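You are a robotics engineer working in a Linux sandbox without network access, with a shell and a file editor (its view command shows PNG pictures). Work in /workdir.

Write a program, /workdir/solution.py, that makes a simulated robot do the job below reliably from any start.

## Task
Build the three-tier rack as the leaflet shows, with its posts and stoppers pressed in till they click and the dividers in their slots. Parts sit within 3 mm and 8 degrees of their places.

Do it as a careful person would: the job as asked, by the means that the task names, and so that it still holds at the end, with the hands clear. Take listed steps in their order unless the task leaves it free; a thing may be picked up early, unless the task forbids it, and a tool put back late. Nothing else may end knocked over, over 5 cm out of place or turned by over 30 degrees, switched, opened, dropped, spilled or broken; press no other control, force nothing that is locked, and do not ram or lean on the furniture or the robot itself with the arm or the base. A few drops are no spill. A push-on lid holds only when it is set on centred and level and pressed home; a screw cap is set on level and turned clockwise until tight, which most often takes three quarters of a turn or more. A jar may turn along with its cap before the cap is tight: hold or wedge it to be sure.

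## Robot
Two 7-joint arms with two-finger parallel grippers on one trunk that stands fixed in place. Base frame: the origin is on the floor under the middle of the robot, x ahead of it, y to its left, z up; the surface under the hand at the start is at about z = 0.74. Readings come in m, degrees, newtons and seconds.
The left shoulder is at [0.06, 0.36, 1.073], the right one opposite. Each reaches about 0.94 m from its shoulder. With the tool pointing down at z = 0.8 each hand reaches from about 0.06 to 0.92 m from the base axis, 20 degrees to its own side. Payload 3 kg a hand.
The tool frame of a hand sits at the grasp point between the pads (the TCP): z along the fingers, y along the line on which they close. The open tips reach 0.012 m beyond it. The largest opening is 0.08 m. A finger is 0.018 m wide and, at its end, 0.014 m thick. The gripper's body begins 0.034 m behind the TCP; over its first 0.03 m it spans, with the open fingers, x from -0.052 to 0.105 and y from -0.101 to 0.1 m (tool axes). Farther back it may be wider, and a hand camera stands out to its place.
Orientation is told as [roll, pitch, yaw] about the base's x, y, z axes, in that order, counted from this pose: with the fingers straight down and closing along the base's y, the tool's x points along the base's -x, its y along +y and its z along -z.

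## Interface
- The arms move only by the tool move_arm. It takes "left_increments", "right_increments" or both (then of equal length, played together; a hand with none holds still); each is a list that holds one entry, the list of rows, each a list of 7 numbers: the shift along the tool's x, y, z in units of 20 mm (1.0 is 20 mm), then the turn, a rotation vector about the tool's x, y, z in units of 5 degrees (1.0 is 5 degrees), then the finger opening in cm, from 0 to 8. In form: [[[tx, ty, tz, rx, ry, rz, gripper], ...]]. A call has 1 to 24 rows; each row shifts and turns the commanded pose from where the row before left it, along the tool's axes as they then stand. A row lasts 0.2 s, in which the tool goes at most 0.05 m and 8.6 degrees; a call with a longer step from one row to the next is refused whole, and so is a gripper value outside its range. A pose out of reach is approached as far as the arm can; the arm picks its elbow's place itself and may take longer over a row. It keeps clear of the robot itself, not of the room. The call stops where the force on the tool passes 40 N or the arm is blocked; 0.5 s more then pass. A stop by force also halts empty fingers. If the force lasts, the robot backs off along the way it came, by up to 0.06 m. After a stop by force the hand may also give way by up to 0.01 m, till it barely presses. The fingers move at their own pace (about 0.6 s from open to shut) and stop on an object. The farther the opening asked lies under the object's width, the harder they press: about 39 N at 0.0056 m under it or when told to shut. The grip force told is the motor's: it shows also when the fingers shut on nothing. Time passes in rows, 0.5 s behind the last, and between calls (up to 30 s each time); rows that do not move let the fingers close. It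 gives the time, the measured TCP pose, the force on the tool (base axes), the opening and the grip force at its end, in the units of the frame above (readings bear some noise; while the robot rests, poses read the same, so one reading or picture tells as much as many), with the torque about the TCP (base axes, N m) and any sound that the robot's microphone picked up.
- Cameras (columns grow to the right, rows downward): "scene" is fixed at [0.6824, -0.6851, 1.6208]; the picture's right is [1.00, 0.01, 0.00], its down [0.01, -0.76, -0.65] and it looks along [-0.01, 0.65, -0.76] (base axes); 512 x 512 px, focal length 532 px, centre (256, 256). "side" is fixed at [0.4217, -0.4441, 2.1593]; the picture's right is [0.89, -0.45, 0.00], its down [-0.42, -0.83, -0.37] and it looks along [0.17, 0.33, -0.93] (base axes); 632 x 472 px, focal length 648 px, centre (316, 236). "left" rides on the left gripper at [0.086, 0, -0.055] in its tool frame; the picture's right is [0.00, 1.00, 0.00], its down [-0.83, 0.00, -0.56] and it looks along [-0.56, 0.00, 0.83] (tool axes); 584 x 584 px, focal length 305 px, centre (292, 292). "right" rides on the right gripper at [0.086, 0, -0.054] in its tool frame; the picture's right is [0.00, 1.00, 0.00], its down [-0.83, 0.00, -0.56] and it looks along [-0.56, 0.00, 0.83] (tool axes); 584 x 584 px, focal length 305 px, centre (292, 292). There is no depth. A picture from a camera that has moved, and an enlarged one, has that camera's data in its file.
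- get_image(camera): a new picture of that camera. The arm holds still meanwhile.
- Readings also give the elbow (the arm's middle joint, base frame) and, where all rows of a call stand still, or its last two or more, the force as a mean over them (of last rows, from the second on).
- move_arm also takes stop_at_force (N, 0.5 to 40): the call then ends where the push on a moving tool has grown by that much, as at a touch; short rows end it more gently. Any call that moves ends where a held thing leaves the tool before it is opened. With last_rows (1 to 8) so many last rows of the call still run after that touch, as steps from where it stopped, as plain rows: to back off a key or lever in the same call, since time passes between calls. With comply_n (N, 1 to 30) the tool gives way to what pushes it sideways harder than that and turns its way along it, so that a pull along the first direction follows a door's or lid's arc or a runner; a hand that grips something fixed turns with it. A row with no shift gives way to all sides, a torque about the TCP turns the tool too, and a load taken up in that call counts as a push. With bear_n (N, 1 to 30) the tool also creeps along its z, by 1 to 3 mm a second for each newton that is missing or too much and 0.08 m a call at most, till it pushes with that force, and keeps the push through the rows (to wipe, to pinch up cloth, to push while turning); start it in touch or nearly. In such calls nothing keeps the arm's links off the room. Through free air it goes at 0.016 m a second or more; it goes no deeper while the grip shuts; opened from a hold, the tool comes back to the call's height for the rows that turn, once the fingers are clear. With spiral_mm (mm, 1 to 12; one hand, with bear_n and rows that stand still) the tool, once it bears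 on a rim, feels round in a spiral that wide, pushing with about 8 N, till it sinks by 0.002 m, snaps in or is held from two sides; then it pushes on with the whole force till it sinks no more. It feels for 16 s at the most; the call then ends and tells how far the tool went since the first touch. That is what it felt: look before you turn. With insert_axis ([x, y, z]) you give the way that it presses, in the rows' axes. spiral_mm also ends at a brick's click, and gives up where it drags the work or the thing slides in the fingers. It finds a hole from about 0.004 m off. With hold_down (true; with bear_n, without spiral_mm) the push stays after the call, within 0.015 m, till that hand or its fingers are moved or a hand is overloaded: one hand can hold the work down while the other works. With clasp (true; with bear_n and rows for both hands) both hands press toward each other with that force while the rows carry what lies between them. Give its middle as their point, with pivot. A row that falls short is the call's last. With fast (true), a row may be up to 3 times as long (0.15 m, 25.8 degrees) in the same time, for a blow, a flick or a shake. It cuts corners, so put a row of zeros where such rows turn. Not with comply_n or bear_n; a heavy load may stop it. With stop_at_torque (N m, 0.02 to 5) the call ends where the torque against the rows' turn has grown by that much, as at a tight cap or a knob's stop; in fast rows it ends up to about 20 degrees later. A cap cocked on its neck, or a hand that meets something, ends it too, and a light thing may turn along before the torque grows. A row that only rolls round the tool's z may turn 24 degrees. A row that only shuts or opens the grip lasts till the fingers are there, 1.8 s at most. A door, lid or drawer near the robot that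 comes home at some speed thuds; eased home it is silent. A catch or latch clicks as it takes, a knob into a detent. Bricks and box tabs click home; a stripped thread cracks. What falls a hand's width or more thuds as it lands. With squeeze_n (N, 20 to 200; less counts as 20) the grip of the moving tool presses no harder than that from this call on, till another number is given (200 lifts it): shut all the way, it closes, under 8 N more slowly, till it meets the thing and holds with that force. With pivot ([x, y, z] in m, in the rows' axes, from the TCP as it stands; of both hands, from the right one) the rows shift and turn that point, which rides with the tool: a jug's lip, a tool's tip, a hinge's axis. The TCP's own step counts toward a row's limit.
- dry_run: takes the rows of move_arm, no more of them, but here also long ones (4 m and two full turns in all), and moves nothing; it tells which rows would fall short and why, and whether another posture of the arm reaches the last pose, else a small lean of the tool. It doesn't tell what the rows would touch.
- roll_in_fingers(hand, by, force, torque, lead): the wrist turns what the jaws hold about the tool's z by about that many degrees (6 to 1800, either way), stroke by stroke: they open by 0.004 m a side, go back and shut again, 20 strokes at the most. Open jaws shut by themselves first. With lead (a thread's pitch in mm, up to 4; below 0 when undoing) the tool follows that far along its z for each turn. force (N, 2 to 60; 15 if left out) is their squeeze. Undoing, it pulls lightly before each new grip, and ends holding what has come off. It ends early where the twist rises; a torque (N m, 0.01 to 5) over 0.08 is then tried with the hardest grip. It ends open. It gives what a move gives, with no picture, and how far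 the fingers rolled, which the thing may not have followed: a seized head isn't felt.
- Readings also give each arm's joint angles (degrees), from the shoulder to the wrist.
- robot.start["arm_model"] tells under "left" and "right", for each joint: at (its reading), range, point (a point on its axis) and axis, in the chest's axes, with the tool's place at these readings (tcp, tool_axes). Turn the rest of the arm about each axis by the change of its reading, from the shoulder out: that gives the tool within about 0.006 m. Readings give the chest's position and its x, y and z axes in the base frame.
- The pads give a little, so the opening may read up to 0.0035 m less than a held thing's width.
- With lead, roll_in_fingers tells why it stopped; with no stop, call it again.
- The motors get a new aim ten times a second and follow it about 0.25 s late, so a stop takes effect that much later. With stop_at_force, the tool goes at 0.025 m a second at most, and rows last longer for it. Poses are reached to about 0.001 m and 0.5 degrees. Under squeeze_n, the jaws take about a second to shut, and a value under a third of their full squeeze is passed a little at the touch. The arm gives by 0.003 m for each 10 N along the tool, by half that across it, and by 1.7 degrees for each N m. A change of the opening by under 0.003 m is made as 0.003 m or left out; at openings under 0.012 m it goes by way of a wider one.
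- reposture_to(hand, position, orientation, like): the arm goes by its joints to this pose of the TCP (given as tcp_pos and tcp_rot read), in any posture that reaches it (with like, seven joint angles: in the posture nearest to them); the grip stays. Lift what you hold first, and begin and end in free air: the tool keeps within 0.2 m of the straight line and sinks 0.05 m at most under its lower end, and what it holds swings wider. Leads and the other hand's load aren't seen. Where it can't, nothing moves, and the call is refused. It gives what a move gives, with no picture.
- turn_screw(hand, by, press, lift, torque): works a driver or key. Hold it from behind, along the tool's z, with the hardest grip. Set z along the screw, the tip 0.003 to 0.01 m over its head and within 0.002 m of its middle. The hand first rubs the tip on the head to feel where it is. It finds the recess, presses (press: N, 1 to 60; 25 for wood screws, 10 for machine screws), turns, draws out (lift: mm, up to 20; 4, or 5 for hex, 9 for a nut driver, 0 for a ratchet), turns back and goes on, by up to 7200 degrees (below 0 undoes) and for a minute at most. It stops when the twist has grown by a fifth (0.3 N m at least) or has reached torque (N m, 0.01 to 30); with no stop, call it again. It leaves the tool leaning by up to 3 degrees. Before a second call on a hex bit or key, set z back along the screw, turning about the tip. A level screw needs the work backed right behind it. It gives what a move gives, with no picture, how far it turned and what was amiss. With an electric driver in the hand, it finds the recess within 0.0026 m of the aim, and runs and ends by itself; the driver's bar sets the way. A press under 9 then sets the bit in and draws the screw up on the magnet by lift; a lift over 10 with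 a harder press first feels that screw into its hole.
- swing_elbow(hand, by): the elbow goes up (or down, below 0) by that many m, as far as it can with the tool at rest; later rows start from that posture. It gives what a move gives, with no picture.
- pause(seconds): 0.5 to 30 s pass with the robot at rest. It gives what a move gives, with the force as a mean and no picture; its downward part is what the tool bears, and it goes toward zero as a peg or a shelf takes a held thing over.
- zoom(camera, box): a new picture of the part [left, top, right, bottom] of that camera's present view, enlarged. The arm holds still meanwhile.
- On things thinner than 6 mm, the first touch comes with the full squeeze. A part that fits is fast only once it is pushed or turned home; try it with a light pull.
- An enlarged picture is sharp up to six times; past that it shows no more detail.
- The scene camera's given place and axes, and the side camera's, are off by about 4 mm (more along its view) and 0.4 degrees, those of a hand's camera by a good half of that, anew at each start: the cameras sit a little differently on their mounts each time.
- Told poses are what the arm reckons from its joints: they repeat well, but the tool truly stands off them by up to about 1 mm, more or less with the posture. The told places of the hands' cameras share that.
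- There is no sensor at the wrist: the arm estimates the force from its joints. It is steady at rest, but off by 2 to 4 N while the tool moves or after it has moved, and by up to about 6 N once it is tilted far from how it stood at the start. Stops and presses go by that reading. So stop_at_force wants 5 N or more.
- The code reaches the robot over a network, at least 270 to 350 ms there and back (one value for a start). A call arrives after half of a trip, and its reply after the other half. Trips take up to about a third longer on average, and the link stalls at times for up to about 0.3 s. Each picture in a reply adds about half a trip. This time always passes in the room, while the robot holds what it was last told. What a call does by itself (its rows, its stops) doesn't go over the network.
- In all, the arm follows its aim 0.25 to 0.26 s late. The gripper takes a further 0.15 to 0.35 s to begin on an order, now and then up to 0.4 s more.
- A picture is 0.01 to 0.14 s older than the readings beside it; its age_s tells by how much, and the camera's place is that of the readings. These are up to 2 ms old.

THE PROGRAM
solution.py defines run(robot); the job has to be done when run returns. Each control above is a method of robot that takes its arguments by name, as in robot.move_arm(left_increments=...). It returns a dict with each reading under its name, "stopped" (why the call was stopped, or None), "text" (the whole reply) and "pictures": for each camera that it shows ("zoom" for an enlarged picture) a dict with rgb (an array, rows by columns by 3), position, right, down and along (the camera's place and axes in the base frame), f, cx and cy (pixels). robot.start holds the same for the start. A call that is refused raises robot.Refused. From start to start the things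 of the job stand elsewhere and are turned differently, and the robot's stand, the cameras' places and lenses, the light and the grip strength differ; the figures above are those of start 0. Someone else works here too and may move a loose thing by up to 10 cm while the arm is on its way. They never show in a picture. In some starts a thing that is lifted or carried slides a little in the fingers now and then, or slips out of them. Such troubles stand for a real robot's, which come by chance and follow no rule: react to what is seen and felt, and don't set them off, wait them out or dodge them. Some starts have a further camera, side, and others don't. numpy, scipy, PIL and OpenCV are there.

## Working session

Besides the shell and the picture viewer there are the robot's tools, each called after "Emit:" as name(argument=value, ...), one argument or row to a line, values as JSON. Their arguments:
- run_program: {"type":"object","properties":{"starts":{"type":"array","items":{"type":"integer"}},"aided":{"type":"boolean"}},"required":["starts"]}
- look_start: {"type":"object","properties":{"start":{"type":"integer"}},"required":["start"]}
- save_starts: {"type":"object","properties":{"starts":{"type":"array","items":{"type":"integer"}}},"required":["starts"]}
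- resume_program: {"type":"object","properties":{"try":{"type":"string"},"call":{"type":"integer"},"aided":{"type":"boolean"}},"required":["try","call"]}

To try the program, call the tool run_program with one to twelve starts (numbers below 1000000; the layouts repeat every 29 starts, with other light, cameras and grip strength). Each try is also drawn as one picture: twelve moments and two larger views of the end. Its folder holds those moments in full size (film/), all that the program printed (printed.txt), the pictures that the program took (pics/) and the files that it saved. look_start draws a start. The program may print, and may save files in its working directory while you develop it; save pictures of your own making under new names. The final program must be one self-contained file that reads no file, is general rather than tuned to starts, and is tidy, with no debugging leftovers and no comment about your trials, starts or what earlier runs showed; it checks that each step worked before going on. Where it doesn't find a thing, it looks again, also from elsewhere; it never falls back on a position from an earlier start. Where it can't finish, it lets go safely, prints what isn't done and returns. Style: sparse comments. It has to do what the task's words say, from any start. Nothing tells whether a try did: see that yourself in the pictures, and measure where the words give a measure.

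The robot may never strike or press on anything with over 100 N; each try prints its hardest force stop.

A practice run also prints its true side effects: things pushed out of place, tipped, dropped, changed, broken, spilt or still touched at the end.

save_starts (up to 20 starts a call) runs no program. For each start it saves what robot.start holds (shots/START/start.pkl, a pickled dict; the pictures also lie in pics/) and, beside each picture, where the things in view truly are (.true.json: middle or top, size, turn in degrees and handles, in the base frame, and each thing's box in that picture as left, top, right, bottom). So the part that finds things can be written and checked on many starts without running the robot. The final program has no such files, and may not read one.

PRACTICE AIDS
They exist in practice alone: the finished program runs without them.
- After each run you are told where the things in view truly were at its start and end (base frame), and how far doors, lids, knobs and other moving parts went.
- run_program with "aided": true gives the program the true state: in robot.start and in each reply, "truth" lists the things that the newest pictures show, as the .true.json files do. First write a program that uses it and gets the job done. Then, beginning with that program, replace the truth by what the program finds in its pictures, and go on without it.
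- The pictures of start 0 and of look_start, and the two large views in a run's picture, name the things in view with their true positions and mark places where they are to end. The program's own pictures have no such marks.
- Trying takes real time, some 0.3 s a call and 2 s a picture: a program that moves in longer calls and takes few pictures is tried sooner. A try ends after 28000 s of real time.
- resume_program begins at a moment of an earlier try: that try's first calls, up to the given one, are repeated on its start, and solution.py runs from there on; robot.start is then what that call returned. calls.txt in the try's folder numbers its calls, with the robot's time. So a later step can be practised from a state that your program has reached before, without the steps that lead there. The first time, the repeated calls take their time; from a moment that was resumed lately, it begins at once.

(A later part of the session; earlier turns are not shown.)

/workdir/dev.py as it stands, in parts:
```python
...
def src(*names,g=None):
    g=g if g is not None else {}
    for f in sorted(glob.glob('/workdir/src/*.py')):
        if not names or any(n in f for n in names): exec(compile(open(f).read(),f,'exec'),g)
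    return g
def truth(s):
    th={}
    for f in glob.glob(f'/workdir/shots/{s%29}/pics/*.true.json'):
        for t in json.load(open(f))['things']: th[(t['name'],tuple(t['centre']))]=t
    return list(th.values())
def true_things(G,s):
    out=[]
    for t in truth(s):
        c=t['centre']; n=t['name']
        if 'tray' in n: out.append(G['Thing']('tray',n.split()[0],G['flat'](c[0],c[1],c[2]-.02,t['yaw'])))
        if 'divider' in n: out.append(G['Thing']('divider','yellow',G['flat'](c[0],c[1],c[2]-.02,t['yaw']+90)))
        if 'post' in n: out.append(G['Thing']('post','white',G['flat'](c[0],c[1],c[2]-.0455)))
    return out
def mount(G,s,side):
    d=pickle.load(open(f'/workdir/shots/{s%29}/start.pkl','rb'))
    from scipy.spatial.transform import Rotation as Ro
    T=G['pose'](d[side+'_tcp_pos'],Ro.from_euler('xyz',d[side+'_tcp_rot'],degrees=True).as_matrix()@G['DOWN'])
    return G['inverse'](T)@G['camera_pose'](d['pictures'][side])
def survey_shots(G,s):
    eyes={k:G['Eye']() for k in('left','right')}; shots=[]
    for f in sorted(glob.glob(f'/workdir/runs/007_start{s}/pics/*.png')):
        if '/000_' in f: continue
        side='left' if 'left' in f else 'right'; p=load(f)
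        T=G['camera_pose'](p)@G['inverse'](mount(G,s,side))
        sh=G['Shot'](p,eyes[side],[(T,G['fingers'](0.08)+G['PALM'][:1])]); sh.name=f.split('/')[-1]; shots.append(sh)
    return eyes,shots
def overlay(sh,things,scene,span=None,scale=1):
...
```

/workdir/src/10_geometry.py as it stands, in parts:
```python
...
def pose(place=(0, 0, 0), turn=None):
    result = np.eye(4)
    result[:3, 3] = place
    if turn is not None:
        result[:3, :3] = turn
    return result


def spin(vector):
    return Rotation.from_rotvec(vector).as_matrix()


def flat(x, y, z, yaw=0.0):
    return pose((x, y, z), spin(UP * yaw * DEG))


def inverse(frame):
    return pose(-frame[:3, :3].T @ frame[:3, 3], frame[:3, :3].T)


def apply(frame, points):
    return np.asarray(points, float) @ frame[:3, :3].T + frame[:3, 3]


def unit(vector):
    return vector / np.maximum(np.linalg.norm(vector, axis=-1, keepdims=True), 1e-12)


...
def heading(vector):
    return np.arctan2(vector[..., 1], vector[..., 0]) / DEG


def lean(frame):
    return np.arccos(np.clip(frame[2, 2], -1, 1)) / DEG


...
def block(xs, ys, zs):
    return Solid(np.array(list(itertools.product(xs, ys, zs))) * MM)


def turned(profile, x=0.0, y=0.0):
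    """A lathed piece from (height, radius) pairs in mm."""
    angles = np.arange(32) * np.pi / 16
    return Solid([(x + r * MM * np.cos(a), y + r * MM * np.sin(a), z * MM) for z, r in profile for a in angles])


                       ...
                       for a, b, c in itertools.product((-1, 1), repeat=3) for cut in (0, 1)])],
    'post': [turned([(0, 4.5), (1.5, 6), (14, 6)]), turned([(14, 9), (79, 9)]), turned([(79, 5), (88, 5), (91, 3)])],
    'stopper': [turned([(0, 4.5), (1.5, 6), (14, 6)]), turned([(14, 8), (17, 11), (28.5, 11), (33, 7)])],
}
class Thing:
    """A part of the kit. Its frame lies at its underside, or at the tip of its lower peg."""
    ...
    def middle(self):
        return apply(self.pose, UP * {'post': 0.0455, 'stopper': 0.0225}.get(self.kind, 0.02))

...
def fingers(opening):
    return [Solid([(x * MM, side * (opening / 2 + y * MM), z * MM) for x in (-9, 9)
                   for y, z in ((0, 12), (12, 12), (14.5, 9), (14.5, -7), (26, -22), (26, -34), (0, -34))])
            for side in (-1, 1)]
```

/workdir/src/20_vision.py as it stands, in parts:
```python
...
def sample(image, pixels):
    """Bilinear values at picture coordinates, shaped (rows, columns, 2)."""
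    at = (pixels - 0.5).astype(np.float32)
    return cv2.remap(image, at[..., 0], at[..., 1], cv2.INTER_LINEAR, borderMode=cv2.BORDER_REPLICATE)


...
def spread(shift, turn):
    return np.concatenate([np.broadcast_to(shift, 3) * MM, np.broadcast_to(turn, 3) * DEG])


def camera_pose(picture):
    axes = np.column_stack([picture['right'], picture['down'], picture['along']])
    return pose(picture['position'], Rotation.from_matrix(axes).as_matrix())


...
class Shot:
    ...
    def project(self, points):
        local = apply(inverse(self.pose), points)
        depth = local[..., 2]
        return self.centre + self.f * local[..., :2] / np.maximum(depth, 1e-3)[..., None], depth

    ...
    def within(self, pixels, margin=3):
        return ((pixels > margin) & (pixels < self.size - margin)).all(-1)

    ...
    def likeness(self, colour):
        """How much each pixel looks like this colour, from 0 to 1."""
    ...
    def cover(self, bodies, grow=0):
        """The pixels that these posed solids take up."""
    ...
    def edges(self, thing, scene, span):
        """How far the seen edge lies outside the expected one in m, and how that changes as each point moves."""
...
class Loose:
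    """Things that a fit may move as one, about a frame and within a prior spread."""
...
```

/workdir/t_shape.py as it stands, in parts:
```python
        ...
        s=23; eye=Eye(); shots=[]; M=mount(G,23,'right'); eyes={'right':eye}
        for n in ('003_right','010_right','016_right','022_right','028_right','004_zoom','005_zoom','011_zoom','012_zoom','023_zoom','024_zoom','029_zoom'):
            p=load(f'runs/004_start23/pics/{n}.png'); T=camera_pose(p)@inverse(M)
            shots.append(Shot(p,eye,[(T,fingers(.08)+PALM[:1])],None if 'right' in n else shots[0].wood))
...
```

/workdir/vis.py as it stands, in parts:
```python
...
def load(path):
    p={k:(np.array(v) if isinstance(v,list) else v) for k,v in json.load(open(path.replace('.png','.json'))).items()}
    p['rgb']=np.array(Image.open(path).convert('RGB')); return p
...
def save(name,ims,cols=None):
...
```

View /tmp/m.png

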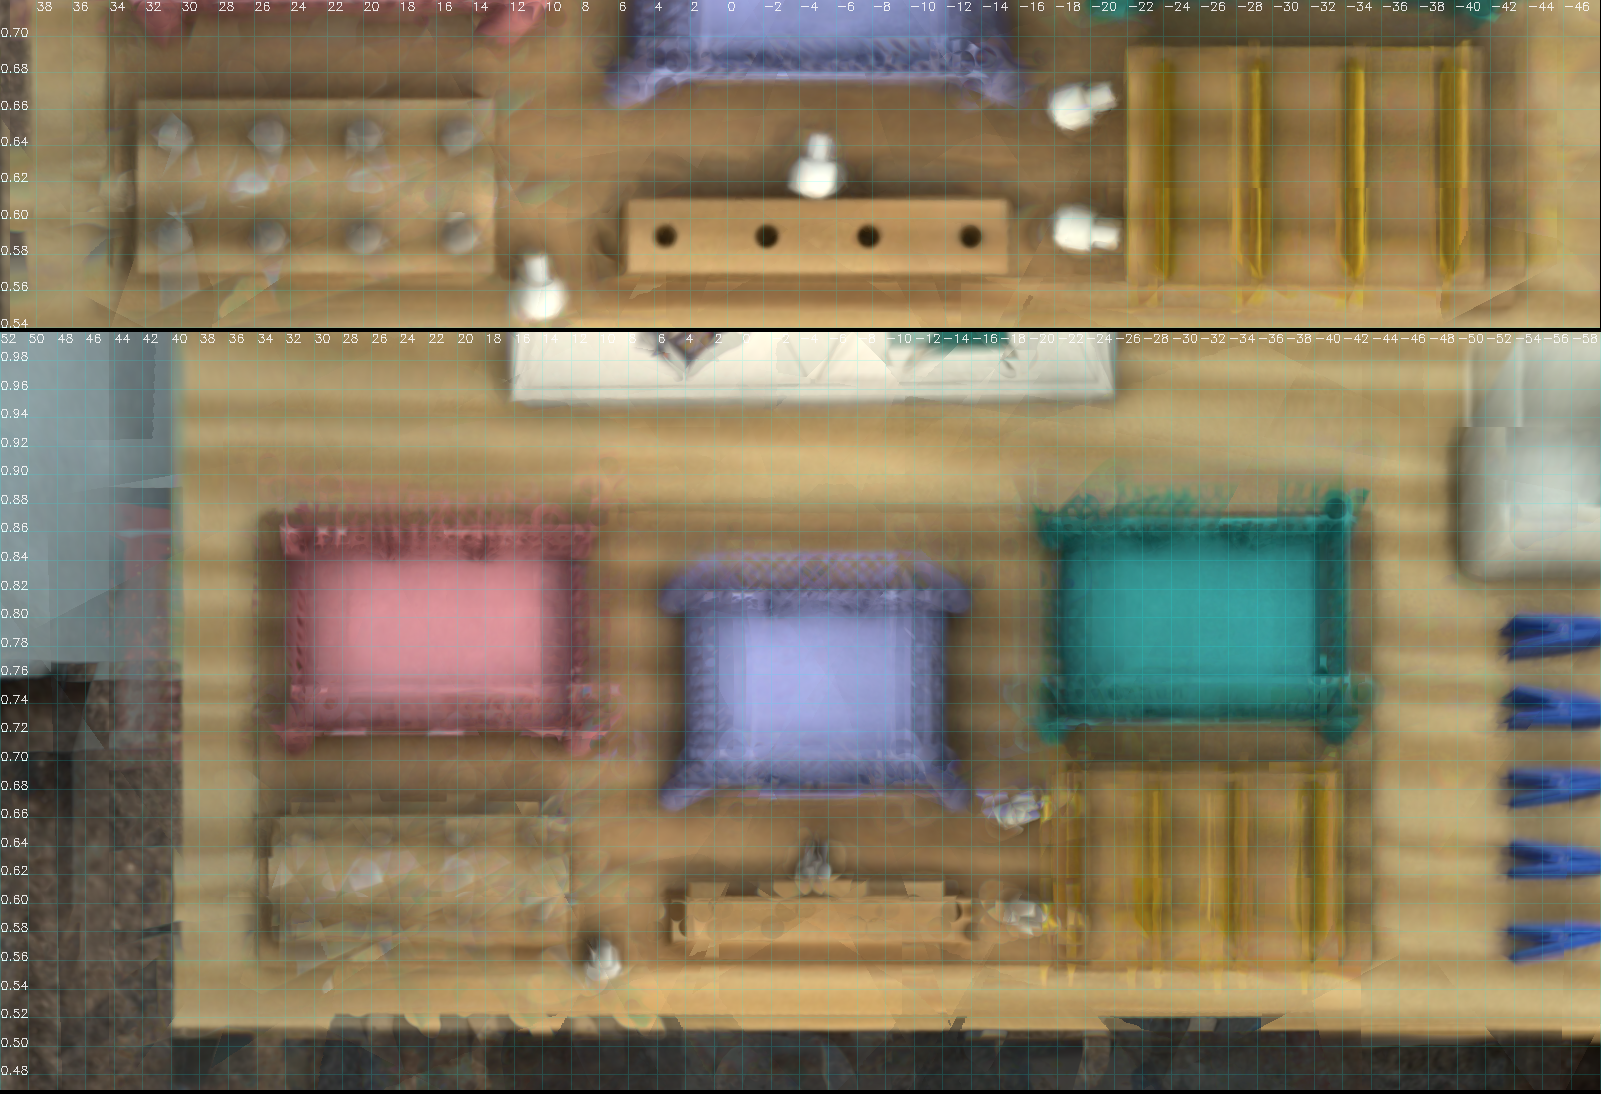

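```bash
cd /workdir && python - <<'EOF'
import pickle
d=pickle.load(open('shots/23/start.pkl','rb'))
for s in('left','right'):
    print(s,d['arm_model'][s])
print([k for k in d])
EOF
tail -n 70 runs/007_start23/printed.txt | cut -c1-330 | head -8; cat lib0.py; sed -n 1,200p probe4.py | head -80
```

```text
left {'at': [5.3, -4.96, 2.4, 126.28, 0.24, 58.7, 7.55], 'range': [[-164.0, 164.0], [-99.0, 99.0], [-164.0, 164.0], [6.0, 174.0], [-164.0, 164.0], [-33.0, 179.0], [-209.0, 119.0]], 'point': [[0.06, 0.36, 0.0], [0.06, 0.36, 0.0], [0.0328, 0.3625, 0.3148], [0.1142, 0.3515, 0.3219], [0.4819, 0.3023, 0.1928], [0.4819, 0.3023, 0.1928], [0.5691, 0.2907, 0.0858]], 'axis': [[0.0, 0.0, -1.0], [0.0924, 0.9957, 0.0], [0.0861, -0.008, -0.9963], [0.1338, 0.991, 0.0036], [-0.8468, 0.1125, 0.5199], [0.1316, 0.9913, 0.0], [0.0004, 0.0, 1.0]], 'slides': [False, False, False, False, False, False, False], 'tcp': [0.569, 0.2907, -0.0142], 'tool_axes': [[-1.0, 0.0003, 0.0004], [0.0003, 1.0, 0.0], [-0.0004, 0.0, -1.0]]}
right {'at': [10.77, 1.14, 4.58, 125.53, -0.12, 53.34, 15.43], 'range': [[-164.0, 164.0], [-99.0, 99.0], [-164.0, 164.0], [6.0, 174.0], [-164.0, 164.0], [-33.0, 179.0], [-209.0, 119.0]], 'point': [[0.06, -0.36, 0.0], [0.06, -0.36, 0.0], [0.0662, -0.3588, 0.3159], [0.1457, -0.337, 0.3143], [0.4902, -0.2421, 0.1512], [0.4902, -0.2421, 0.1512], [0.575, -0.2187, 0.0442]], 'axis': [[0.0, 0.0, 1.0], [-0.1869, 0.9824, 0.0], [0.0195, 0.0037, 0.9998], [-0.2648, 0.9643, 0.0016], [0.7732, 0.2134, -0.5971], [-0.266, 0.964, -0.0001], [0.0, -0.0001, -1.0]], 'slides': [False, False, False, False, False, False, False], 'tcp': [0.575, -0.2187, -0.0558], 'tool_axes': [[-1.0, 0.0, 0.0], [0.0, 1.0, -0.0001], [0.0, -0.0001, -1.0]]}
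['stopped', 'text', 't', 'left_tcp_pos', 'left_tcp_rot', 'left_force', 'left_wrist_torque', 'left_grip_width', 'left_grasp_force', 'left_joint angles', 'left_elbow', 'right_tcp_pos', 'right_tcp_rot', 'right_force', 'right_wrist_torque', 'right_grip_width', 'right_grasp_force', 'right_joint angles', 'right_elbow', 'chest position', 'chest axes', 'pictures', 'arm_model']
None [(array([  0.45,   0.45,   1.1 , -90.  ,   0.  ,   0.  ]), [0.4493, 0.4497, 1.1002], [-26.0, -28.1, 11.7, 142.0, 6.2, 65.6, -108.4]), (array([ 6.720e-01, -3.700e-02,  1.013e+00,  1.700e+02,  0.000e+00,
        2.500e+01]), [0.673, -0.0377, 1.0116], [7.0, 22.5, 25.5, 104.7, -39.7, 41.8, -113.4])]
None [(array([0.5 , 0.4 , 1.05, 0.  , 0.  , 0.  ]), [0.5006, 0.3999, 1.05], [-38.9, -19.6, 32.3, 139.6, 12.1, 58.0, -14.5]), (array([ 0.45, -0.5 ,  1.1 ,  0.  ,  0.  ,  0.  ]), [0.4497, -0.5007, 1.0995], [-20.6, -24.5, 0.7, 139.6, 0.2, 65.0, -19.9])]
{'stopped': None, 'text': 'every row is in reach', 'every row is in reach': '', 'truth': [{'name': 'lavender rack tray', 'centre': [0.745, -0.05, 0.769], 'size': [0.219, 0.159, 0.04], 'yaw': -90.0, 'tilt': 0, 'foot_top_z': [0.749, 0.789]}, {'name': 'pink rack tray', 'centre': [0.783, 0.215, 0.769], 'size': [0.219, 0.159, 0.04], 
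0.85 -25 0
    (0.66, np.float64(0.748), 'every row is in reach')
    (0.69, np.float64(0.778), 'every row is in reach')
    (0.7, np.float64(0.788), 'every row is in reach')
import numpy as np, pickle
from scipy.spatial.transform import Rotation as Rot
from PIL import Image
R0=np.diag([-1.,1.,-1.])
def rpy(r,p,y): return Rot.from_euler('xyz',[r,p,y],degrees=True).as_matrix()@R0
class Arm:
    def __init__(s,robot,side,st): s.r=robot; s.side=side; s.take(st); s.g=8.0
    def take(s,o):
        s.o=o; s.p=np.array(o[s.side+'_tcp_pos']); s.R=rpy(*o[s.side+'_tcp_rot'])
    def rows(s,p,R,step=0.04,dstep=8.0,n=None):
        p=np.array(p,float)
        rv=Rot.from_matrix(s.R.T@R).as_rotvec()
        n=n or max(1,int(np.ceil(max(np.linalg.norm(p-s.p)/step,np.degrees(np.linalg.norm(rv))/dstep))))
        out=[];Rc=s.R.copy();d=Rot.from_rotvec(rv/n).as_matrix()
        for i in range(n):
            out.append([*(Rc.T@(p-s.p)/n/0.02),*(np.degrees(rv)/n/5),s.g]); Rc=Rc@d
        return [[float(x) for x in r] for r in out]
    def go(s,p,R=None,g=None,step=0.04,**k):
        if g is not None: s.g=g
        rows=s.rows(p,s.R if R is None else R,step)
        for i in range(0,len(rows),24):
            o=s.r.move_arm(**{s.side+'_increments':[rows[i:i+24]]},**k)
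            if o['stopped']: print('STOP',o['stopped']); break
        s.take(o); return o
def show(tag,A,o):
    s=A.side
    extra=[l for l in o['text'].split('\n') if not l.startswith(('left','right','t:','chest'))]
    print(tag,'t',o['t'],o[s+'_tcp_pos'],o[s+'_tcp_rot'],'F',o[s+'_force'],'T',o[s+'_wrist_torque'],'w',o[s+'_grip_width'],o[s+'_grasp_force'],o['stopped'],extra)
def run(robot):
    st=robot.start
    L=Arm(robot,'left',st);R=Arm(robot,'right',st)
    def raw(A,rows,**k):
        o=robot.move_arm(**{A.side+'_increments':[rows]},**k); A.take(o); return o
    def pic(A,z=None):
        robot.get_image(camera=A.side)
        if z: robot.zoom(camera=A.side,box=z)
    show('a',R,R.go([0.627,-0.24,0.85],rpy(0,0,0),g=2.0))
    show('p',R,robot.pause(seconds=1))
    for i in range(2): show('z',R,raw(R,[[0,0,0,0,0,0,2]]))
    for i in range(4): show('+y.2',R,raw(R,[[0,0.01,0,0,0,0,2]]))
    for i in range(4): show('-y.2',R,raw(R,[[0,-0.01,0,0,0,0,2]]))
    for i in range(3): show('rz.2',R,raw(R,[[0,0,0,0,0,0.04,2]]))
    for i in range(2): show('fix',R,R.go([0.627,-0.24,0.85],rpy(0,0,0)))
    show('down',R,R.go([0.627,-0.24,0.781],rpy(0,0,0),step=0.02))
    show('close',R,R.go(R.p,g=0))
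    show('up',R,R.go([0.627,-0.24,0.85],step=0.02))
    pic(R,[192,192,392,584])
    show('over',R,R.go([0.745,-0.08,0.85],rpy(0,0,0)))
    show('over',R,R.go([0.745,-0.08,0.825],rpy(0,0,0)))
    show('over',R,R.go([0.745,-0.08,0.825],rpy(0,0,0)))
    pic(R,[192,192,392,584])
    o=R.go([0.745,-0.08,0.775],rpy(0,0,0),step=0.005,stop_at_force=8); show('ins',R,o)
    show('p',R,robot.pause(seconds=0.5))
    pic(R)
    show('open',R,R.go(R.p,g=2))
    show('up',R,R.go([0.745,-0.08,0.9]))
    o=robot.get_image(camera='right'); print([t for t in o['truth'] if 'divider' in t['name'] or 'lav' in t['name']])
    R.go([0.55,-0.35,0.95])
    L.go([0.59,0.149,0.9],rpy(0,0,0),g=3.2)
    L.go([0.59,0.149,0.9],rpy(0,0,0),g=3.2)
    show('down',L,L.go([0.59,0.149,0.82],rpy(0,0,0),step=0.02))
    show('close',L,L.go(L.p,g=0))
    show('up',L,L.go([0.59,0.149,0.93],step=0.02))
    pic(L,[232,350,352,470]); robot.zoom(camera='left',box=[232,230,352,350])
    L.go([0.676,0.049,0.93],rpy(0,0,0))
    show('over',L,L.go([0.676,0.049,0.865],rpy(0,0,0)))
    show('over',L,L.go([0.676,0.049,0.865],rpy(0,0,0)))
    pic(L,[232,230,352,350])
    for i in range(16):
        show('dn',L,raw(L,[[0,0,0.1,0,0,0,0]]+[[0,0,0,0,0,0,0]]*2))
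        if L.o['left_force'][2]>30: break
    pic(L,[232,230,352,350])
    show('open',L,L.go(L.p,g=3.2))
    show('up',L,L.go([0.676,0.049,0.93]))
    o=robot.get_image(camera='left'); print([t for t in o['truth'] if 'post' in t['name'] or 'lav' in t['name']][:9])
```

```bash
cd /workdir && cat > src/30_bench.py <<'EOF'


CELL = 0.002
CORNER = np.array([0.34, -0.76])
CELLS = (400, 740)
FLOOR = CORNER + CELL * np.moveaxis(np.indices(CELLS), 0, -1)
FIXTURES = [block((-34, 285), (-390, 390), (-9, 0)), block((-21, 21), (-105, 105), (0, 15.5)),
            block((-21, 76), (178, 375), (0, 15.5)), block((-32, 106), (-366, -170), (0, 15.5))]
POST_HOLES = [(x, y) for x in (0.0, 0.055) for y in (0.199, 0.251, 0.303, 0.355)]
DIVIDER_HOLES = [(0.037, y) for y in (-0.190, -0.242, -0.294, -0.346)]
STOPPER_HOLES = [(0.0, y) for y in (-0.084, -0.028, 0.028, 0.084)]
RADIUS = {'post': 0.009, 'stopper': 0.011}


def cell_of(points):
    index = np.rint((points[..., :2] - CORNER) / CELL).astype(int)
    return np.clip(index[..., 0], 0, CELLS[0] - 1), np.clip(index[..., 1], 0, CELLS[1] - 1)


def disc(radius):
    size = 2 * int(round(radius / CELL)) + 1
    return cv2.getStructuringElement(cv2.MORPH_ELLIPSE, (size, size))


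def chart(shots, colour, heights, hidden=()):
    """A map from above of where the colour shows at all of these heights."""
    total, count = np.zeros(CELLS), np.full(CELLS, 1e-3)
    for shot in shots:
        blind = shot.cover(shot.hands + [(thing.pose, thing.solids) for thing in hidden], 3)
        value, weight = 1.0, 1.0
        for height in heights:
            pixels, depth = shot.project(np.dstack([FLOOR, np.full(CELLS, height)]))
            pixels = np.clip(pixels, -10, 3000)
            value = np.minimum(value, sample(shot.likeness(colour), pixels))
            weight = weight * (shot.within(pixels) & (depth > 0.04) & (sample(blind, pixels) == 0))
        above = max(shot.pose[2, 3] - heights[0], 0.01)
        weight = weight * above / (above ** 2 + ((FLOOR - shot.pose[:2, 3]) ** 2).sum(-1))
        total += weight * value
        count += weight
    return (total / count).astype(np.float32)


def peaks(image, length, width, margin, turns, count, least):
    """The places (x, y, yaw) where a rectangle of this size stands out on a chart."""
    reach = int((np.hypot(length, width) / 2 + 2 * margin) / CELL) + 1
    x, y = (np.indices((2 * reach + 1,) * 2) - reach) * CELL
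    best, angle, shapes = np.full(CELLS, -1.0), np.zeros(CELLS, int), []
    for k in range(turns):
        cos, sin = np.cos(np.pi * k / turns), np.sin(np.pi * k / turns)
        gap = np.maximum(np.abs(x * cos + y * sin) - length / 2, np.abs(y * cos - x * sin) - width / 2)
        inside, ring = gap <= 1e-6, (gap > 0.4 * margin) & (gap <= 1.4 * margin)
        score = cv2.filter2D(image, -1, (inside / inside.sum() - ring / ring.sum()).astype(np.float32))
        angle[score > best], best = k, np.maximum(best, score)
        shapes.append(gap <= min(width / 2 + 0.006, 0.012) + 0.004)
    best = np.pad(best, reach, constant_values=-1)
    found = []
    while len(found) < count and best.max() > least:
        i, j = np.array(np.unravel_index(best.argmax(), best.shape)) - reach
        found.append((*FLOOR[i, j], 180 * angle[i, j] / turns))
        best[i:i + 2 * reach + 1, j:j + 2 * reach + 1][shapes[angle[i, j]]] = -1
    return found


def lying(kind, middle, bearing):
    """A post or stopper on its side, with its lower peg pointing to the bearing."""
    thing = Thing(kind, 'white', pose(turn=spin(UP * bearing * DEG) @ spin([0, -90 * DEG, 0])))
    thing.pose[:3, 3] = middle - thing.middle
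    return thing


def resting(thing, shift=8.0, rise=0.3, tilt=0.05):
    """How a thing that stands or lies somewhere may differ from its supposed pose."""
    if thing.kind not in RADIUS:
        return Loose([thing], pose(thing.middle), spread((shift, shift, rise), (tilt, tilt, shift)))
    if lean(thing.pose) < 30:
        return Loose([thing], pose(thing.pose[:3, 3]), spread((shift, shift, rise), (tilt, tilt, 0)))
    frame = flat(*thing.middle, heading(thing.pose[:3, 2]))
    return Loose([thing], frame, spread((shift, shift, rise), (0, 10 * tilt, 4 * shift)))


class Bench:
    """What is known of the things on the table."""

    def __init__(self):
        self.things = []
        self.kit = None
        self.clutter = np.full(CELLS, TABLE, np.float32)

    @property
    def scene(self):
        return self.things + ([self.kit] if self.kit else [])

    def loose(self, kind):
        return [thing for thing in self.things if thing.kind == kind and thing.tray is None]

    def tray(self, colour):
        return next((thing for thing in self.things if thing.kind == 'tray' and thing.colour == colour), None)

    def load(self, tray):
        return [thing for thing in self.things if thing.tray is tray]

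    def heights(self, things):
        top = self.clutter.copy()
        for thing in things:
            for solid in thing.solids:
                corners = apply(thing.pose, solid.points)
                outline = cv2.convexHull(np.rint((corners[:, 1::-1] - CORNER[::-1]) / CELL * 8).astype(np.int32))
                patch = cv2.fillConvexPoly(np.zeros(CELLS, np.uint8), outline, 1, shift=3)
                np.maximum(top, corners[:, 2].max(), out=top, where=patch > 0)
        return top

    def ground(self, x, y):
        if self.kit is None:
            return BOARD
        local = apply(inverse(self.kit.pose), (x, y, BOARD))[:2]
        return max([TABLE] + [BOARD + solid.points[:, 2].max() for solid in FIXTURES
                              if (np.abs(local - solid.middle[:2]) < np.ptp(solid.points, axis=0)[:2] / 2).all()])

    def best_of(self, shots, guesses, least, **freedom):
        """Fits each guess and keeps the best if it is good enough."""
        results = []
        for thing in guesses:
            near = sorted((shot for shot in shots if len(shot.outline(thing, self.scene + [thing])[0]) > 8),
                          key=lambda shot: np.linalg.norm(shot.pose[:3, 3] - thing.middle))[:5]
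            seen, share = fit(near, self.scene + [thing], [resting(thing, **freedom)], (9, 5, 3, 2))[thing]
            results.append((share * seen / (seen + 8), len(results), thing))
        share, _, thing = max(results)
        apart = all(np.linalg.norm(thing.middle - other.middle) > 0.015
                    for other in self.things if other.kind == thing.kind)
        if share > least and apart:
            self.things.append(thing)

    def missing(self, kind):
        return {'post': 8, 'divider': 4, 'stopper': 4}[kind] - sum(thing.kind == kind for thing in self.things)

    def find_trays(self, shots, least=0.5):
        for colour in TRAYS:
            if self.tray(colour) is None:
                image = chart(shots, colour, (BOARD + 0.005, BOARD + 0.036))
                for x, y, yaw in peaks(cv2.morphologyEx(image, cv2.MORPH_CLOSE, disc(0.006)),
                                       0.186, 0.126, 0.012, 45, 1, 0.25):
                    self.best_of(shots, [Thing('tray', colour, flat(x, y, BOARD, yaw))], least)

    def find_standing(self, shots):
        if self.missing('divider'):
            image = chart(shots, 'yellow', (HOLDER + 0.005, BOARD + 0.037))
            for x, y, yaw in peaks(image, 0.115, 0.003, 0.008, 60, 6, 0.25):
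                if self.missing('divider') and not self.taken(x, y, 'divider'):
                    self.best_of(shots, [Thing('divider', 'yellow', flat(x, y, BOARD, yaw))], 0.4)
        if self.missing('post'):
            image = chart(shots, 'white', (0.79, 0.805, 0.82, 0.835))
            for x, y, _ in peaks(image, 0.01, 0.01, 0.01, 1, 14, 0.25):
                if self.missing('post') and not self.taken(x, y, 'post'):
                    self.best_of(shots, [Thing('post', 'white', flat(x, y, HOLDER - PEG))], 0.45)

    def taken(self, x, y, kind):
        return any(np.linalg.norm(thing.middle[:2] - (x, y)) < 0.014 for thing in self.things if thing.kind == kind)

    def find_kit(self):
        """Places the board, the holders and the strip by the posts and dividers that stand in them."""
        seen = [np.array([thing.middle[:2] for thing in self.loose(kind)]) for kind in ('post', 'divider')]
        if not all(len(points) for points in seen):
            return
        holes, points = np.array(POST_HOLES + DIVIDER_HOLES), np.vstack(seen)
        best = None
        for a, b in itertools.product(POST_HOLES, DIVIDER_HOLES):
            yaw = heading(seen[0][0] - seen[1][0]) - heading(np.subtract(a, b))
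            turn = spin(UP * yaw * DEG)[:2, :2]
            shift = seen[0][0] - turn @ a
            gaps = np.linalg.norm((holes @ turn.T + shift)[:, None] - points, axis=2).min(0)
            misfit = np.minimum(gaps, 0.02).sum()
            if best is None or misfit < best[0]:
                best = misfit, flat(*shift, BOARD, yaw)
        self.kit = Thing('tray', 'wood', best[1])
        self.kit.solids = FIXTURES

    def find_clutter(self, shots):
        """The leaflet and other large pale things, taken to rise steeply from their edges."""
        pale = (chart(shots, 'white', (TABLE,), self.things) > 0.4).astype(np.uint8)
        pale = cv2.morphologyEx(cv2.morphologyEx(pale, cv2.MORPH_OPEN, disc(0.004)), cv2.MORPH_CLOSE, disc(0.008))
        pale[FLOOR[..., 0] < self.kit.pose[0, 3] + 0.15] = 0
        labels, count = ndimage.label(pale)
        large = 1 + np.flatnonzero(ndimage.sum(pale, labels, range(1, count + 1)) * CELL ** 2 > 0.004)
        behind = np.maximum.accumulate(np.isin(labels, large), axis=0)
        depth = ndimage.distance_transform_edt(behind) * CELL
        self.clutter = (TABLE + np.minimum(0.04 * behind + 3 * depth, 0.36)).astype(np.float32)

    def find_stoppers(self, shots):
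        if not self.missing('stopper'):
            return
        holes = apply(self.kit.pose, np.pad(STOPPER_HOLES, ((0, 0), (0, 1))))[:, :2]
        image = np.max([chart(shots, 'white', (z,), self.things) for z in (0.752, 0.761, 0.773)], axis=0)
        image[self.clutter > TABLE + 0.05] = 0
        for x, y, _ in peaks(image, 0.016, 0.016, 0.012, 1, 10, 0.2):
            if self.missing('stopper') and not self.taken(x, y, 'stopper'):
                levels = {self.ground(x + a, y + b) for a, b in itertools.product((-0.008, 0.008), repeat=2)}
                guesses = [lying('stopper', (x, y, level + 0.011), bearing)
                           for level in levels for bearing in range(0, 360, 60)]
                guesses += [Thing('stopper', 'white', flat(*hole, HOLDER - PEG))
                            for hole in holes if np.linalg.norm(hole - (x, y)) < 0.02]
                self.best_of(shots, guesses, 0.55, rise=4, tilt=1)
EOF
cat > t_find.py <<'EOF'
from dev import *
import time,sys
G=src('10_','20_','30_'); globals().update(G)
np.set_printoptions(precision=3,suppress=True,linewidth=170)
ims=[]; out={}
for s in (23,4,13,17,19,21,22,28):
    eyes,shots=survey_shots(G,s); b=Bench(); t0=time.time()
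    b.find_trays(shots,.15)
    fit(shots,b.scene,[resting(t) for t in b.things],(8,4,2),{sh:spread(.5,.04) for sh in shots},spread(2.5,.25))
    t1=time.time(); b.find_standing(shots); b.find_kit()
    fit(shots,b.scene,[resting(t) for t in b.things],(4,2),{sh:spread(.5,.04) for sh in shots},spread(2.5,.25))
    t2=time.time(); b.find_clutter(shots); b.find_stoppers(shots)
    st=b.loose('stopper'); q=fit(shots,b.scene,[resting(t,1,1,.1) for t in st],(2,))
    th=true_things(G,s)
    e=max(min(np.linalg.norm(t.middle-u.middle) for u in b.things if u.kind==t.kind) for t in th)
    print(s,f'{t1-t0:.1f} {t2-t1:.1f} {time.time()-t2:.1f}s',[len(b.loose(k)) for k in('tray','post','divider','stopper')],f'max err {e*1000:.1f}',b.kit.pose[:2,3],round(heading(b.kit.pose[:3,0]),1))
    print('    ',*[f"{t.middle} {heading(-t.pose[:3,2]):.0f} t{lean(t.pose):.0f} q{q[t][1]:.2f} |" for t in st],[(t['centre'],t['yaw'],t['tilt']) for t in truth(s) if 'stopper' in t['name']])
    H=b.heights(b.scene); ims.append(cv2.applyColorMap((np.sqrt(np.clip((H-.74)/.2,0,1))*255).astype(np.uint8)[::-1,::-1],cv2.COLORMAP_TURBO)[...,::-1])
    out[s]=([(t.kind,t.colour,t.pose) for t in b.things],b.kit.pose,b.clutter)
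pickle.dump(out,open('/tmp/benches.pkl','wb'))
save('/tmp/m.png',ims,2)
EOF
python t_find.py
```

```text
23 6.0 6.5 5.4s [3, 8, 4, 4] max err 1.2 [ 0.59  -0.051] -0.0
     [ 0.594 -0.192  0.761] -100 t90 q0.80 | [ 0.661 -0.19   0.761] -69 t90 q0.85 | [0.557 0.102 0.76 ] 7 t91 q0.77 | [ 0.623 -0.049  0.761] -8 t91 q0.82 | [([0.562, 0.103, 0.76], 8.0, 90)]
4 5.8 4.2 4.9s [3, 8, 4, 3] max err 1.4 [ 0.579 -0.051] 0.5
     [0.559 0.095 0.761] 167 t88 q0.82 | [ 0.628 -0.191  0.761] -64 t91 q0.89 | [ 0.623 -0.091  0.761] 153 t90 q0.89 | [([0.63, -0.196, 0.76], -64.0, 90)]
13 4.8 5.2 3.2s [3, 8, 4, 4] max err 1.1 [ 0.598 -0.119] 0.6
     [ 0.693 -0.264  0.76 ] 83 t90 q0.90 | [0.61  0.047 0.76 ] -94 t90 q0.90 | [ 0.575 -0.245  0.76 ] 68 t90 q0.80 | [ 0.522 -0.147  0.752] -69 t78 q0.69 | [([0.61, 0.041, 0.76], -94.0, 90)]
17 4.9 5.7 5.9s [3, 8, 4, 3] max err 1.9 [ 0.597 -0.054] 0.7
     [ 0.754 -0.226  0.761] -83 t90 q0.92 | [0.584 0.095 0.761] 14 t91 q0.84 | [ 0.859 -0.014  0.762] -3 t90 q0.78 | [([0.859, 0.033, 0.76], 75.0, 90)]
19 4.3 3.8 3.2s [3, 8, 4, 4] max err 1.0 [ 0.59 -0.  ] -0.0
     [ 0.558 -0.03   0.76 ] 77 t90 q0.82 | [ 0.619 -0.135  0.76 ] -62 t90 q0.83 | [ 0.523 -0.103  0.751] 88 t91 q0.59 | [ 0.669 -0.157  0.76 ] 175 t92 q0.87 | [([0.523, -0.097, 0.751], 178.0, 90)]
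21 4.3 4.1 2.9s [3, 8, 4, 4] max err 1.7 [ 0.689 -0.049] -0.0
     [0.729 0.116 0.761] -6 t89 q0.82 | [ 0.735 -0.124  0.761] -145 t91 q0.85 | [0.667 0.107 0.761] -120 t90 q0.90 | [ 0.731 -0.04   0.761] 143 t90 q0.84 | [([0.735, 0.115, 0.76], -6.0, 90)]
22 4.7 4.9 6.3s [3, 8, 4, 3] max err 0.5 [ 0.59 -0.15] -0.0
     [ 0.59  -0.121  0.773] 105 t0 q1.00 | [ 0.543 -0.112  0.751] 20 t104 q0.90 | [ 0.888 -0.143  0.752] 3 t74 q0.78 | [([0.894, -0.142, 0.75], -30.0, 72)]
28 5.1 4.0 2.8s [3, 8, 4, 4] max err 1.7 [0.683 0.072] -1.6
     [ 0.768 -0.076  0.759] -75 t90 q0.90 | [ 0.653 -0.07   0.759] -95 t90 q0.87 | [0.678 0.203 0.759] -18 t90 q0.90 | [0.627 0.078 0.75 ] -126 t90 q0.82 | [([0.683, 0.202, 0.76], -19.0, 90)]
```

View /tmp/m.png

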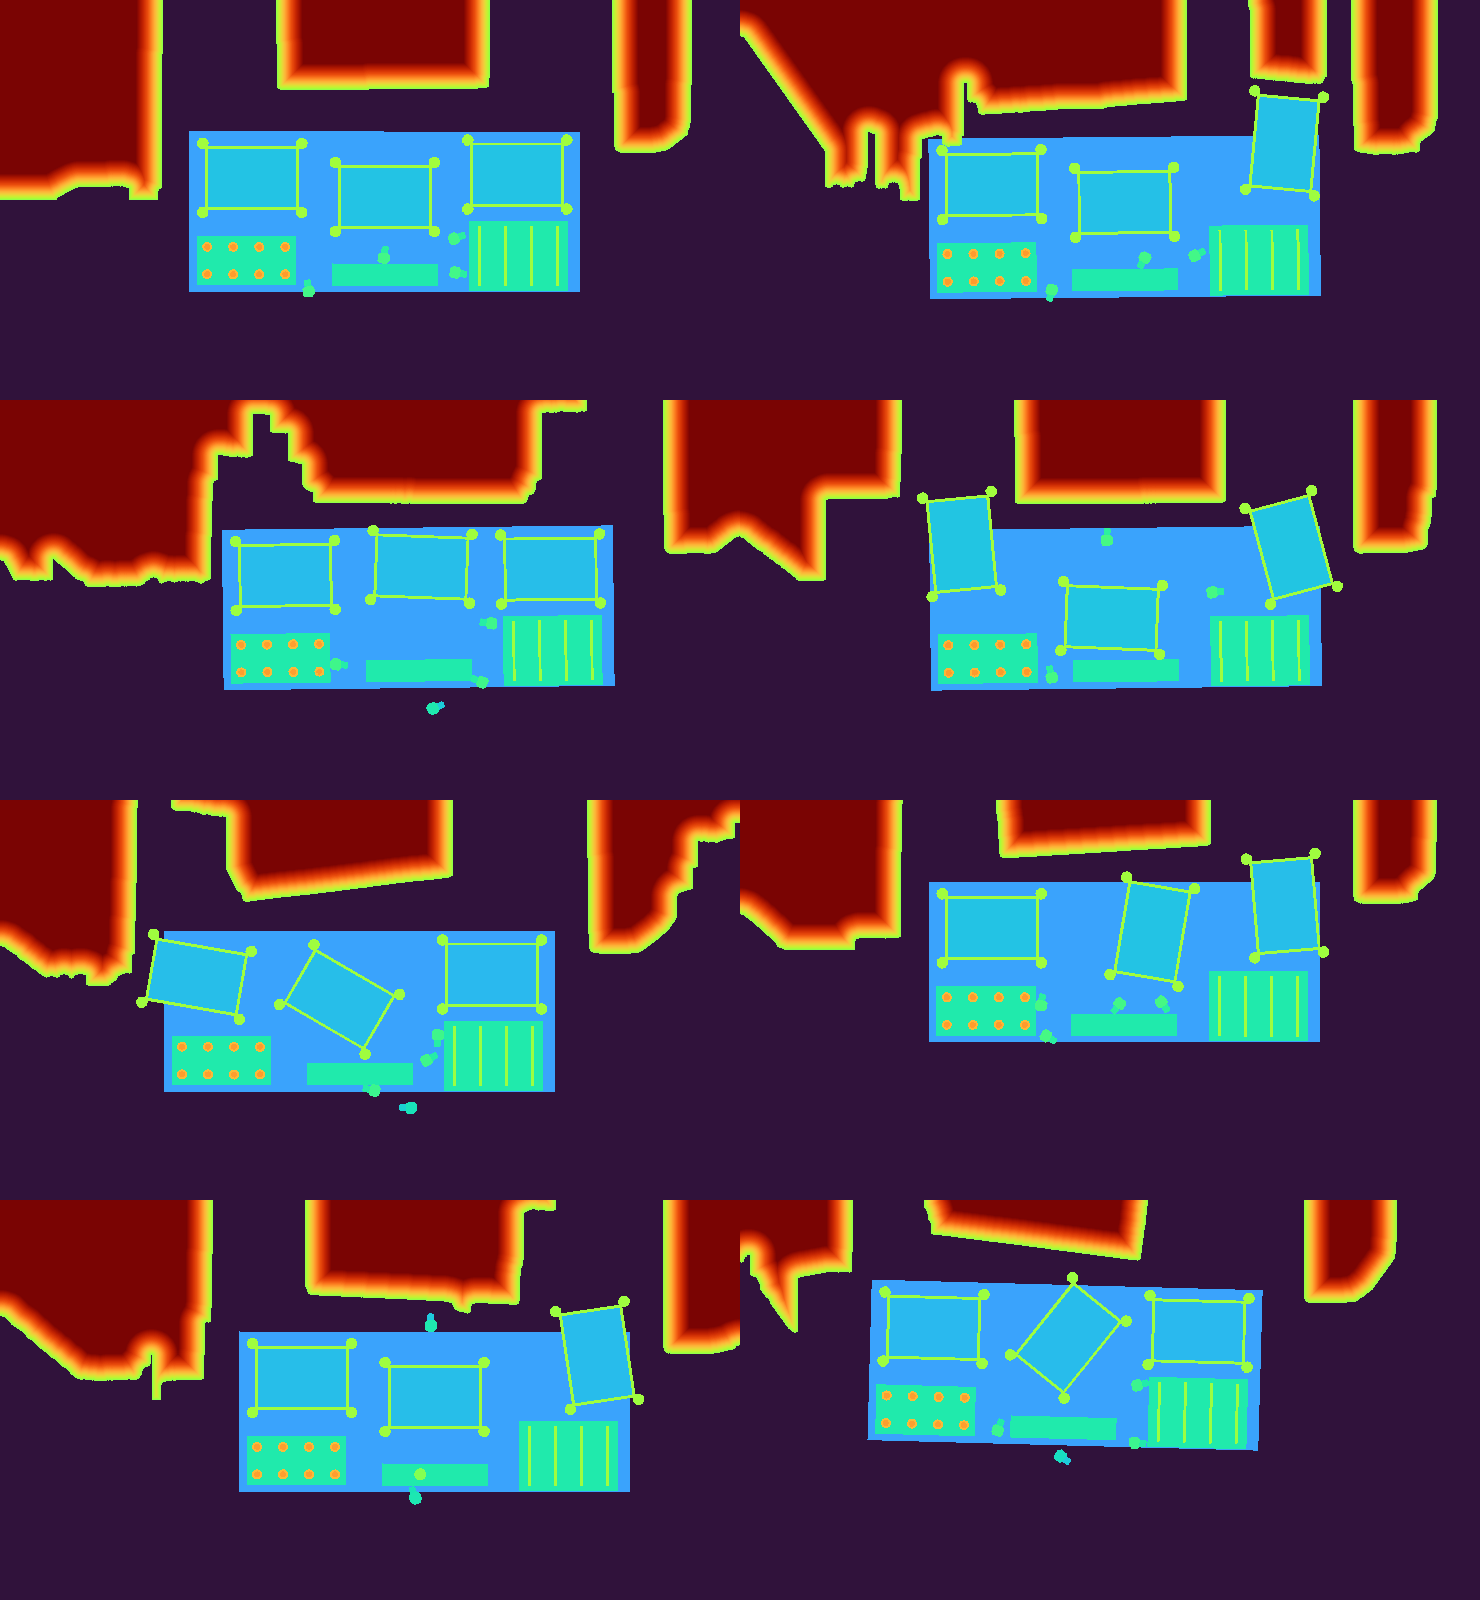

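```bash
cd /workdir && cat > t_stop.py <<'EOF'
from dev import *
from scipy.optimize import least_squares
G=src('10_','20_','30_'); globals().update(G)
np.set_printoptions(precision=2,suppress=True,linewidth=170)
eyes,sv=survey_shots(G,23); b=Bench()
for k,c,p in pickle.load(open('/tmp/benches.pkl','rb'))[23][0]: b.things.append(Thing(k,c,p))
b.find_kit()
sets={'left':('035_left','045_left','051_left','036_zoom','038_zoom','039_zoom','046_zoom','052_zoom'),'right':('003_right','010_right','016_right','022_right','028_right','004_zoom','007_zoom','011_zoom','017_zoom','029_zoom')}
shots={}
for side,ns in sets.items():
    M=mount(G,23,side); w=None
    for n in ns:
        p=load(f'runs/004_start23/pics/{n}.png'); T=camera_pose(p)@inverse(M)
        shots[n]=Shot(p,eyes[side],[(T,fingers(.08)+PALM[:1])],w if 'zoom' in n else None); w=shots[n].wood
al=sv+list(shots.values())
fit(al,b.scene,[resting(t,2,.1) for t in b.things if t.kind!='stopper'],(8,4,2),{sh:spread(.5,.04) for sh in al},spread(2.5,.25))
st=[t for t in b.loose('stopper')]; al=list(shots.values())
def build(v):
    SHAPES['stopper'][:]=[turned([(v[0],v[1]),(v[2],v[3]),(15,v[3])]),turned([(v[4],v[5]),(v[6],v[7]),(v[8],v[7]),(v[9],v[10])])]
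v=np.array([0,4.5,1.5,6,14,8,17,11,28.5,33,7.]); 
for it in range(8):
    build(v); q=fit(al,b.scene,[resting(t,3,1,.3) for t in st],(4,2,1))
    A=np.diag(1/np.array([.01,1,1,1,1,1,1,1,1,1,1.]+[1,1,1,.001,.03,.1]*4)**2); B=np.zeros(35)
    for sh in al:
        for k,t in enumerate(st):
            P,ac,off,gr=sh.edges(t,b.scene,.0015); ok=np.isfinite(off)
            if ok.sum()<4: continue
            P,ac,off,gr=P[ok],ac[ok],off[ok]*1000,gr[ok]; L=apply(inverse(t.pose),P)*1000; a=ac@t.pose[:3,:3]
            r=np.linalg.norm(L[:,:2],axis=1); ar=(a[:,:2]*unit(L[:,:2])).sum(1); az=a[:,2]; J=np.zeros((len(P),35)); head=(r>v[3]+.05)|(L[:,2]>15.1)
            hat=lambda zs,i:np.interp(L[:,2],zs,np.eye(len(zs))[i])
            zs=[v[0],v[2],15]; J[:,1]=~head*hat(zs,0)*ar; J[:,2]=~head*hat(zs,1)*az; J[:,3]=~head*(1-hat(zs,0))*ar
            zs=v[[4,6,8,9]]; J[:,4]=head*hat(zs,0)*az; J[:,5]=head*hat(zs,0)*ar; J[:,6]=head*hat(zs,1)*az; J[:,7]=head*(hat(zs,1)+hat(zs,2))*ar; J[:,8]=head*hat(zs,2)*az; J[:,9]=head*hat(zs,3)*az; J[:,10]=head*hat(zs,3)*ar
            F=flat(*t.middle,heading(t.pose[:3,2])); J[:,11+6*k:17+6*k]=np.hstack([ac@F[:3,:3],np.cross(P-F[:3,3],ac)@F[:3,:3]*1000])
            nz=np.hypot(.1,350*gr); w=1/nz**2/(1+(off/(4*nz))**2); A+=J.T@(J*w[:,None]); B+=J.T@(off*w)
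    v+=np.linalg.solve(A,B)[:11]
print(v,[(t.middle*1000,round(lean(t.pose),1),round(q[t][1],2)) for t in st])
save('/tmp/m.png',[overlay(shots[k],st+b.loose('post'),b.scene,.002,.7)[::-1,::-1] for k in ('039_zoom','046_zoom','052_zoom','036_zoom','038_zoom','017_zoom','004_zoom','029_zoom')],4)
EOF
python t_stop.py
```

```text
[ 0.    4.92  1.54  6.02 13.87  9.05 16.92 11.02 27.82 32.85  7.07] [(array([ 593.95, -191.66,  760.68]), np.float64(90.7), 0.93), (array([ 661.4 , -189.19,  760.79]), np.float64(90.4), 0.94), (array([556.13, 101.46, 760.46]), np.float64(90.0), 0.93), (array([623.07, -48.31, 760.85]), np.float64(90.3), 0.98)]
```

View /tmp/m.png

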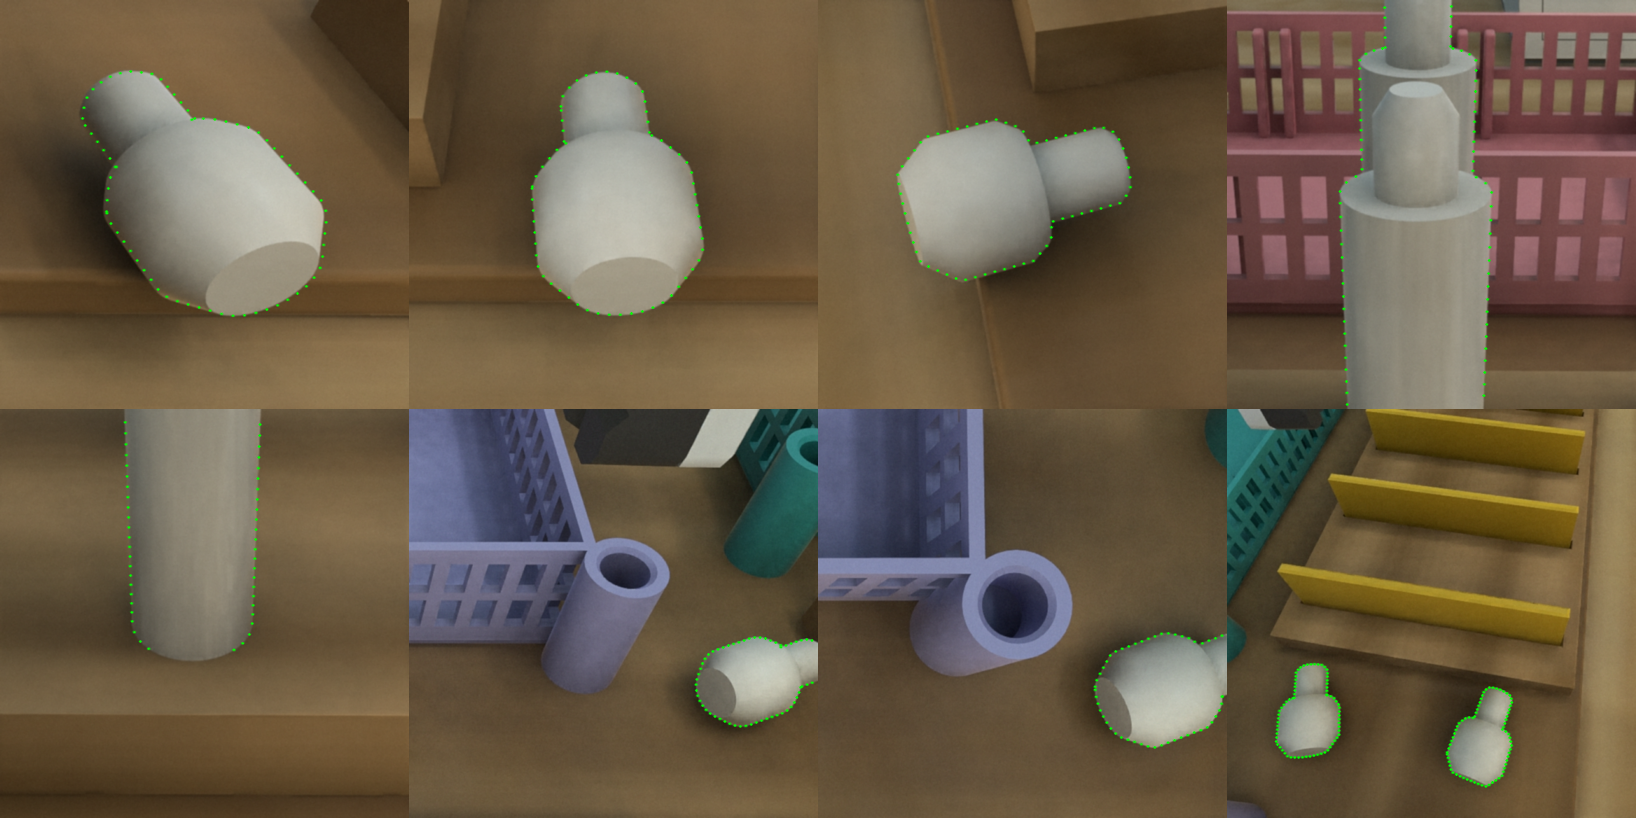

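```bash
cd /workdir && sed -i "s/'stopper': \[turned(\[(0, 4.5), (1.5, 6), (14, 6)\]), turned(\[(14, 8), (17, 11), (28.5, 11), (33, 7)\])\]/'stopper': [turned([(0, 5), (1.5, 6), (14, 6)]), turned([(14, 9), (17, 11), (28, 11), (33, 7)])]/; s/'post': \[turned(\[(0, 4.5)/'post': [turned([(0, 5)/" src/10_geometry.py && cat > t_miss.py <<'EOF'
from dev import *
G=src('10_','20_','30_'); globals().update(G)
ims=[]
for s in (4,17,22,19):
    eyes,shots=survey_shots(G,s); b=Bench()
    for k,c,p in pickle.load(open('/tmp/benches.pkl','rb'))[s][0]:
        if k!='stopper': b.things.append(Thing(k,c,p))
    b.find_kit()
    fit(shots,b.scene,[resting(t,1) for t in b.things],(8,4,2),{sh:spread(.5,.04) for sh in shots},spread(2.5,.25))
    image = np.max([chart(shots, 'white', (z,), b.things) for z in (0.752, 0.761, 0.773)], axis=0)
    im=np.dstack([(image*255).astype(np.uint8)]*3)
    for x,y,_ in peaks(image, 0.016, 0.016, 0.012, 1, 10, 0.2):
        i,j=cell_of(np.array([x,y])); cv2.circle(im,(int(j),int(i)),12,(255,0,0),1)
    ims+= [im[::-1,::-1][:340,60:]]
    ims+=[cv2.resize(np.clip(shots[k].rgb,0,255).astype(np.uint8)[:430],(462,340),interpolation=cv2.INTER_AREA) for k in (6,9)]
Image.fromarray(np.vstack([np.hstack(ims[3*k:3*k+3]) for k in range(4)])).save('/tmp/m.png')
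EOF
python t_miss.py
```

```text
(no output)
```

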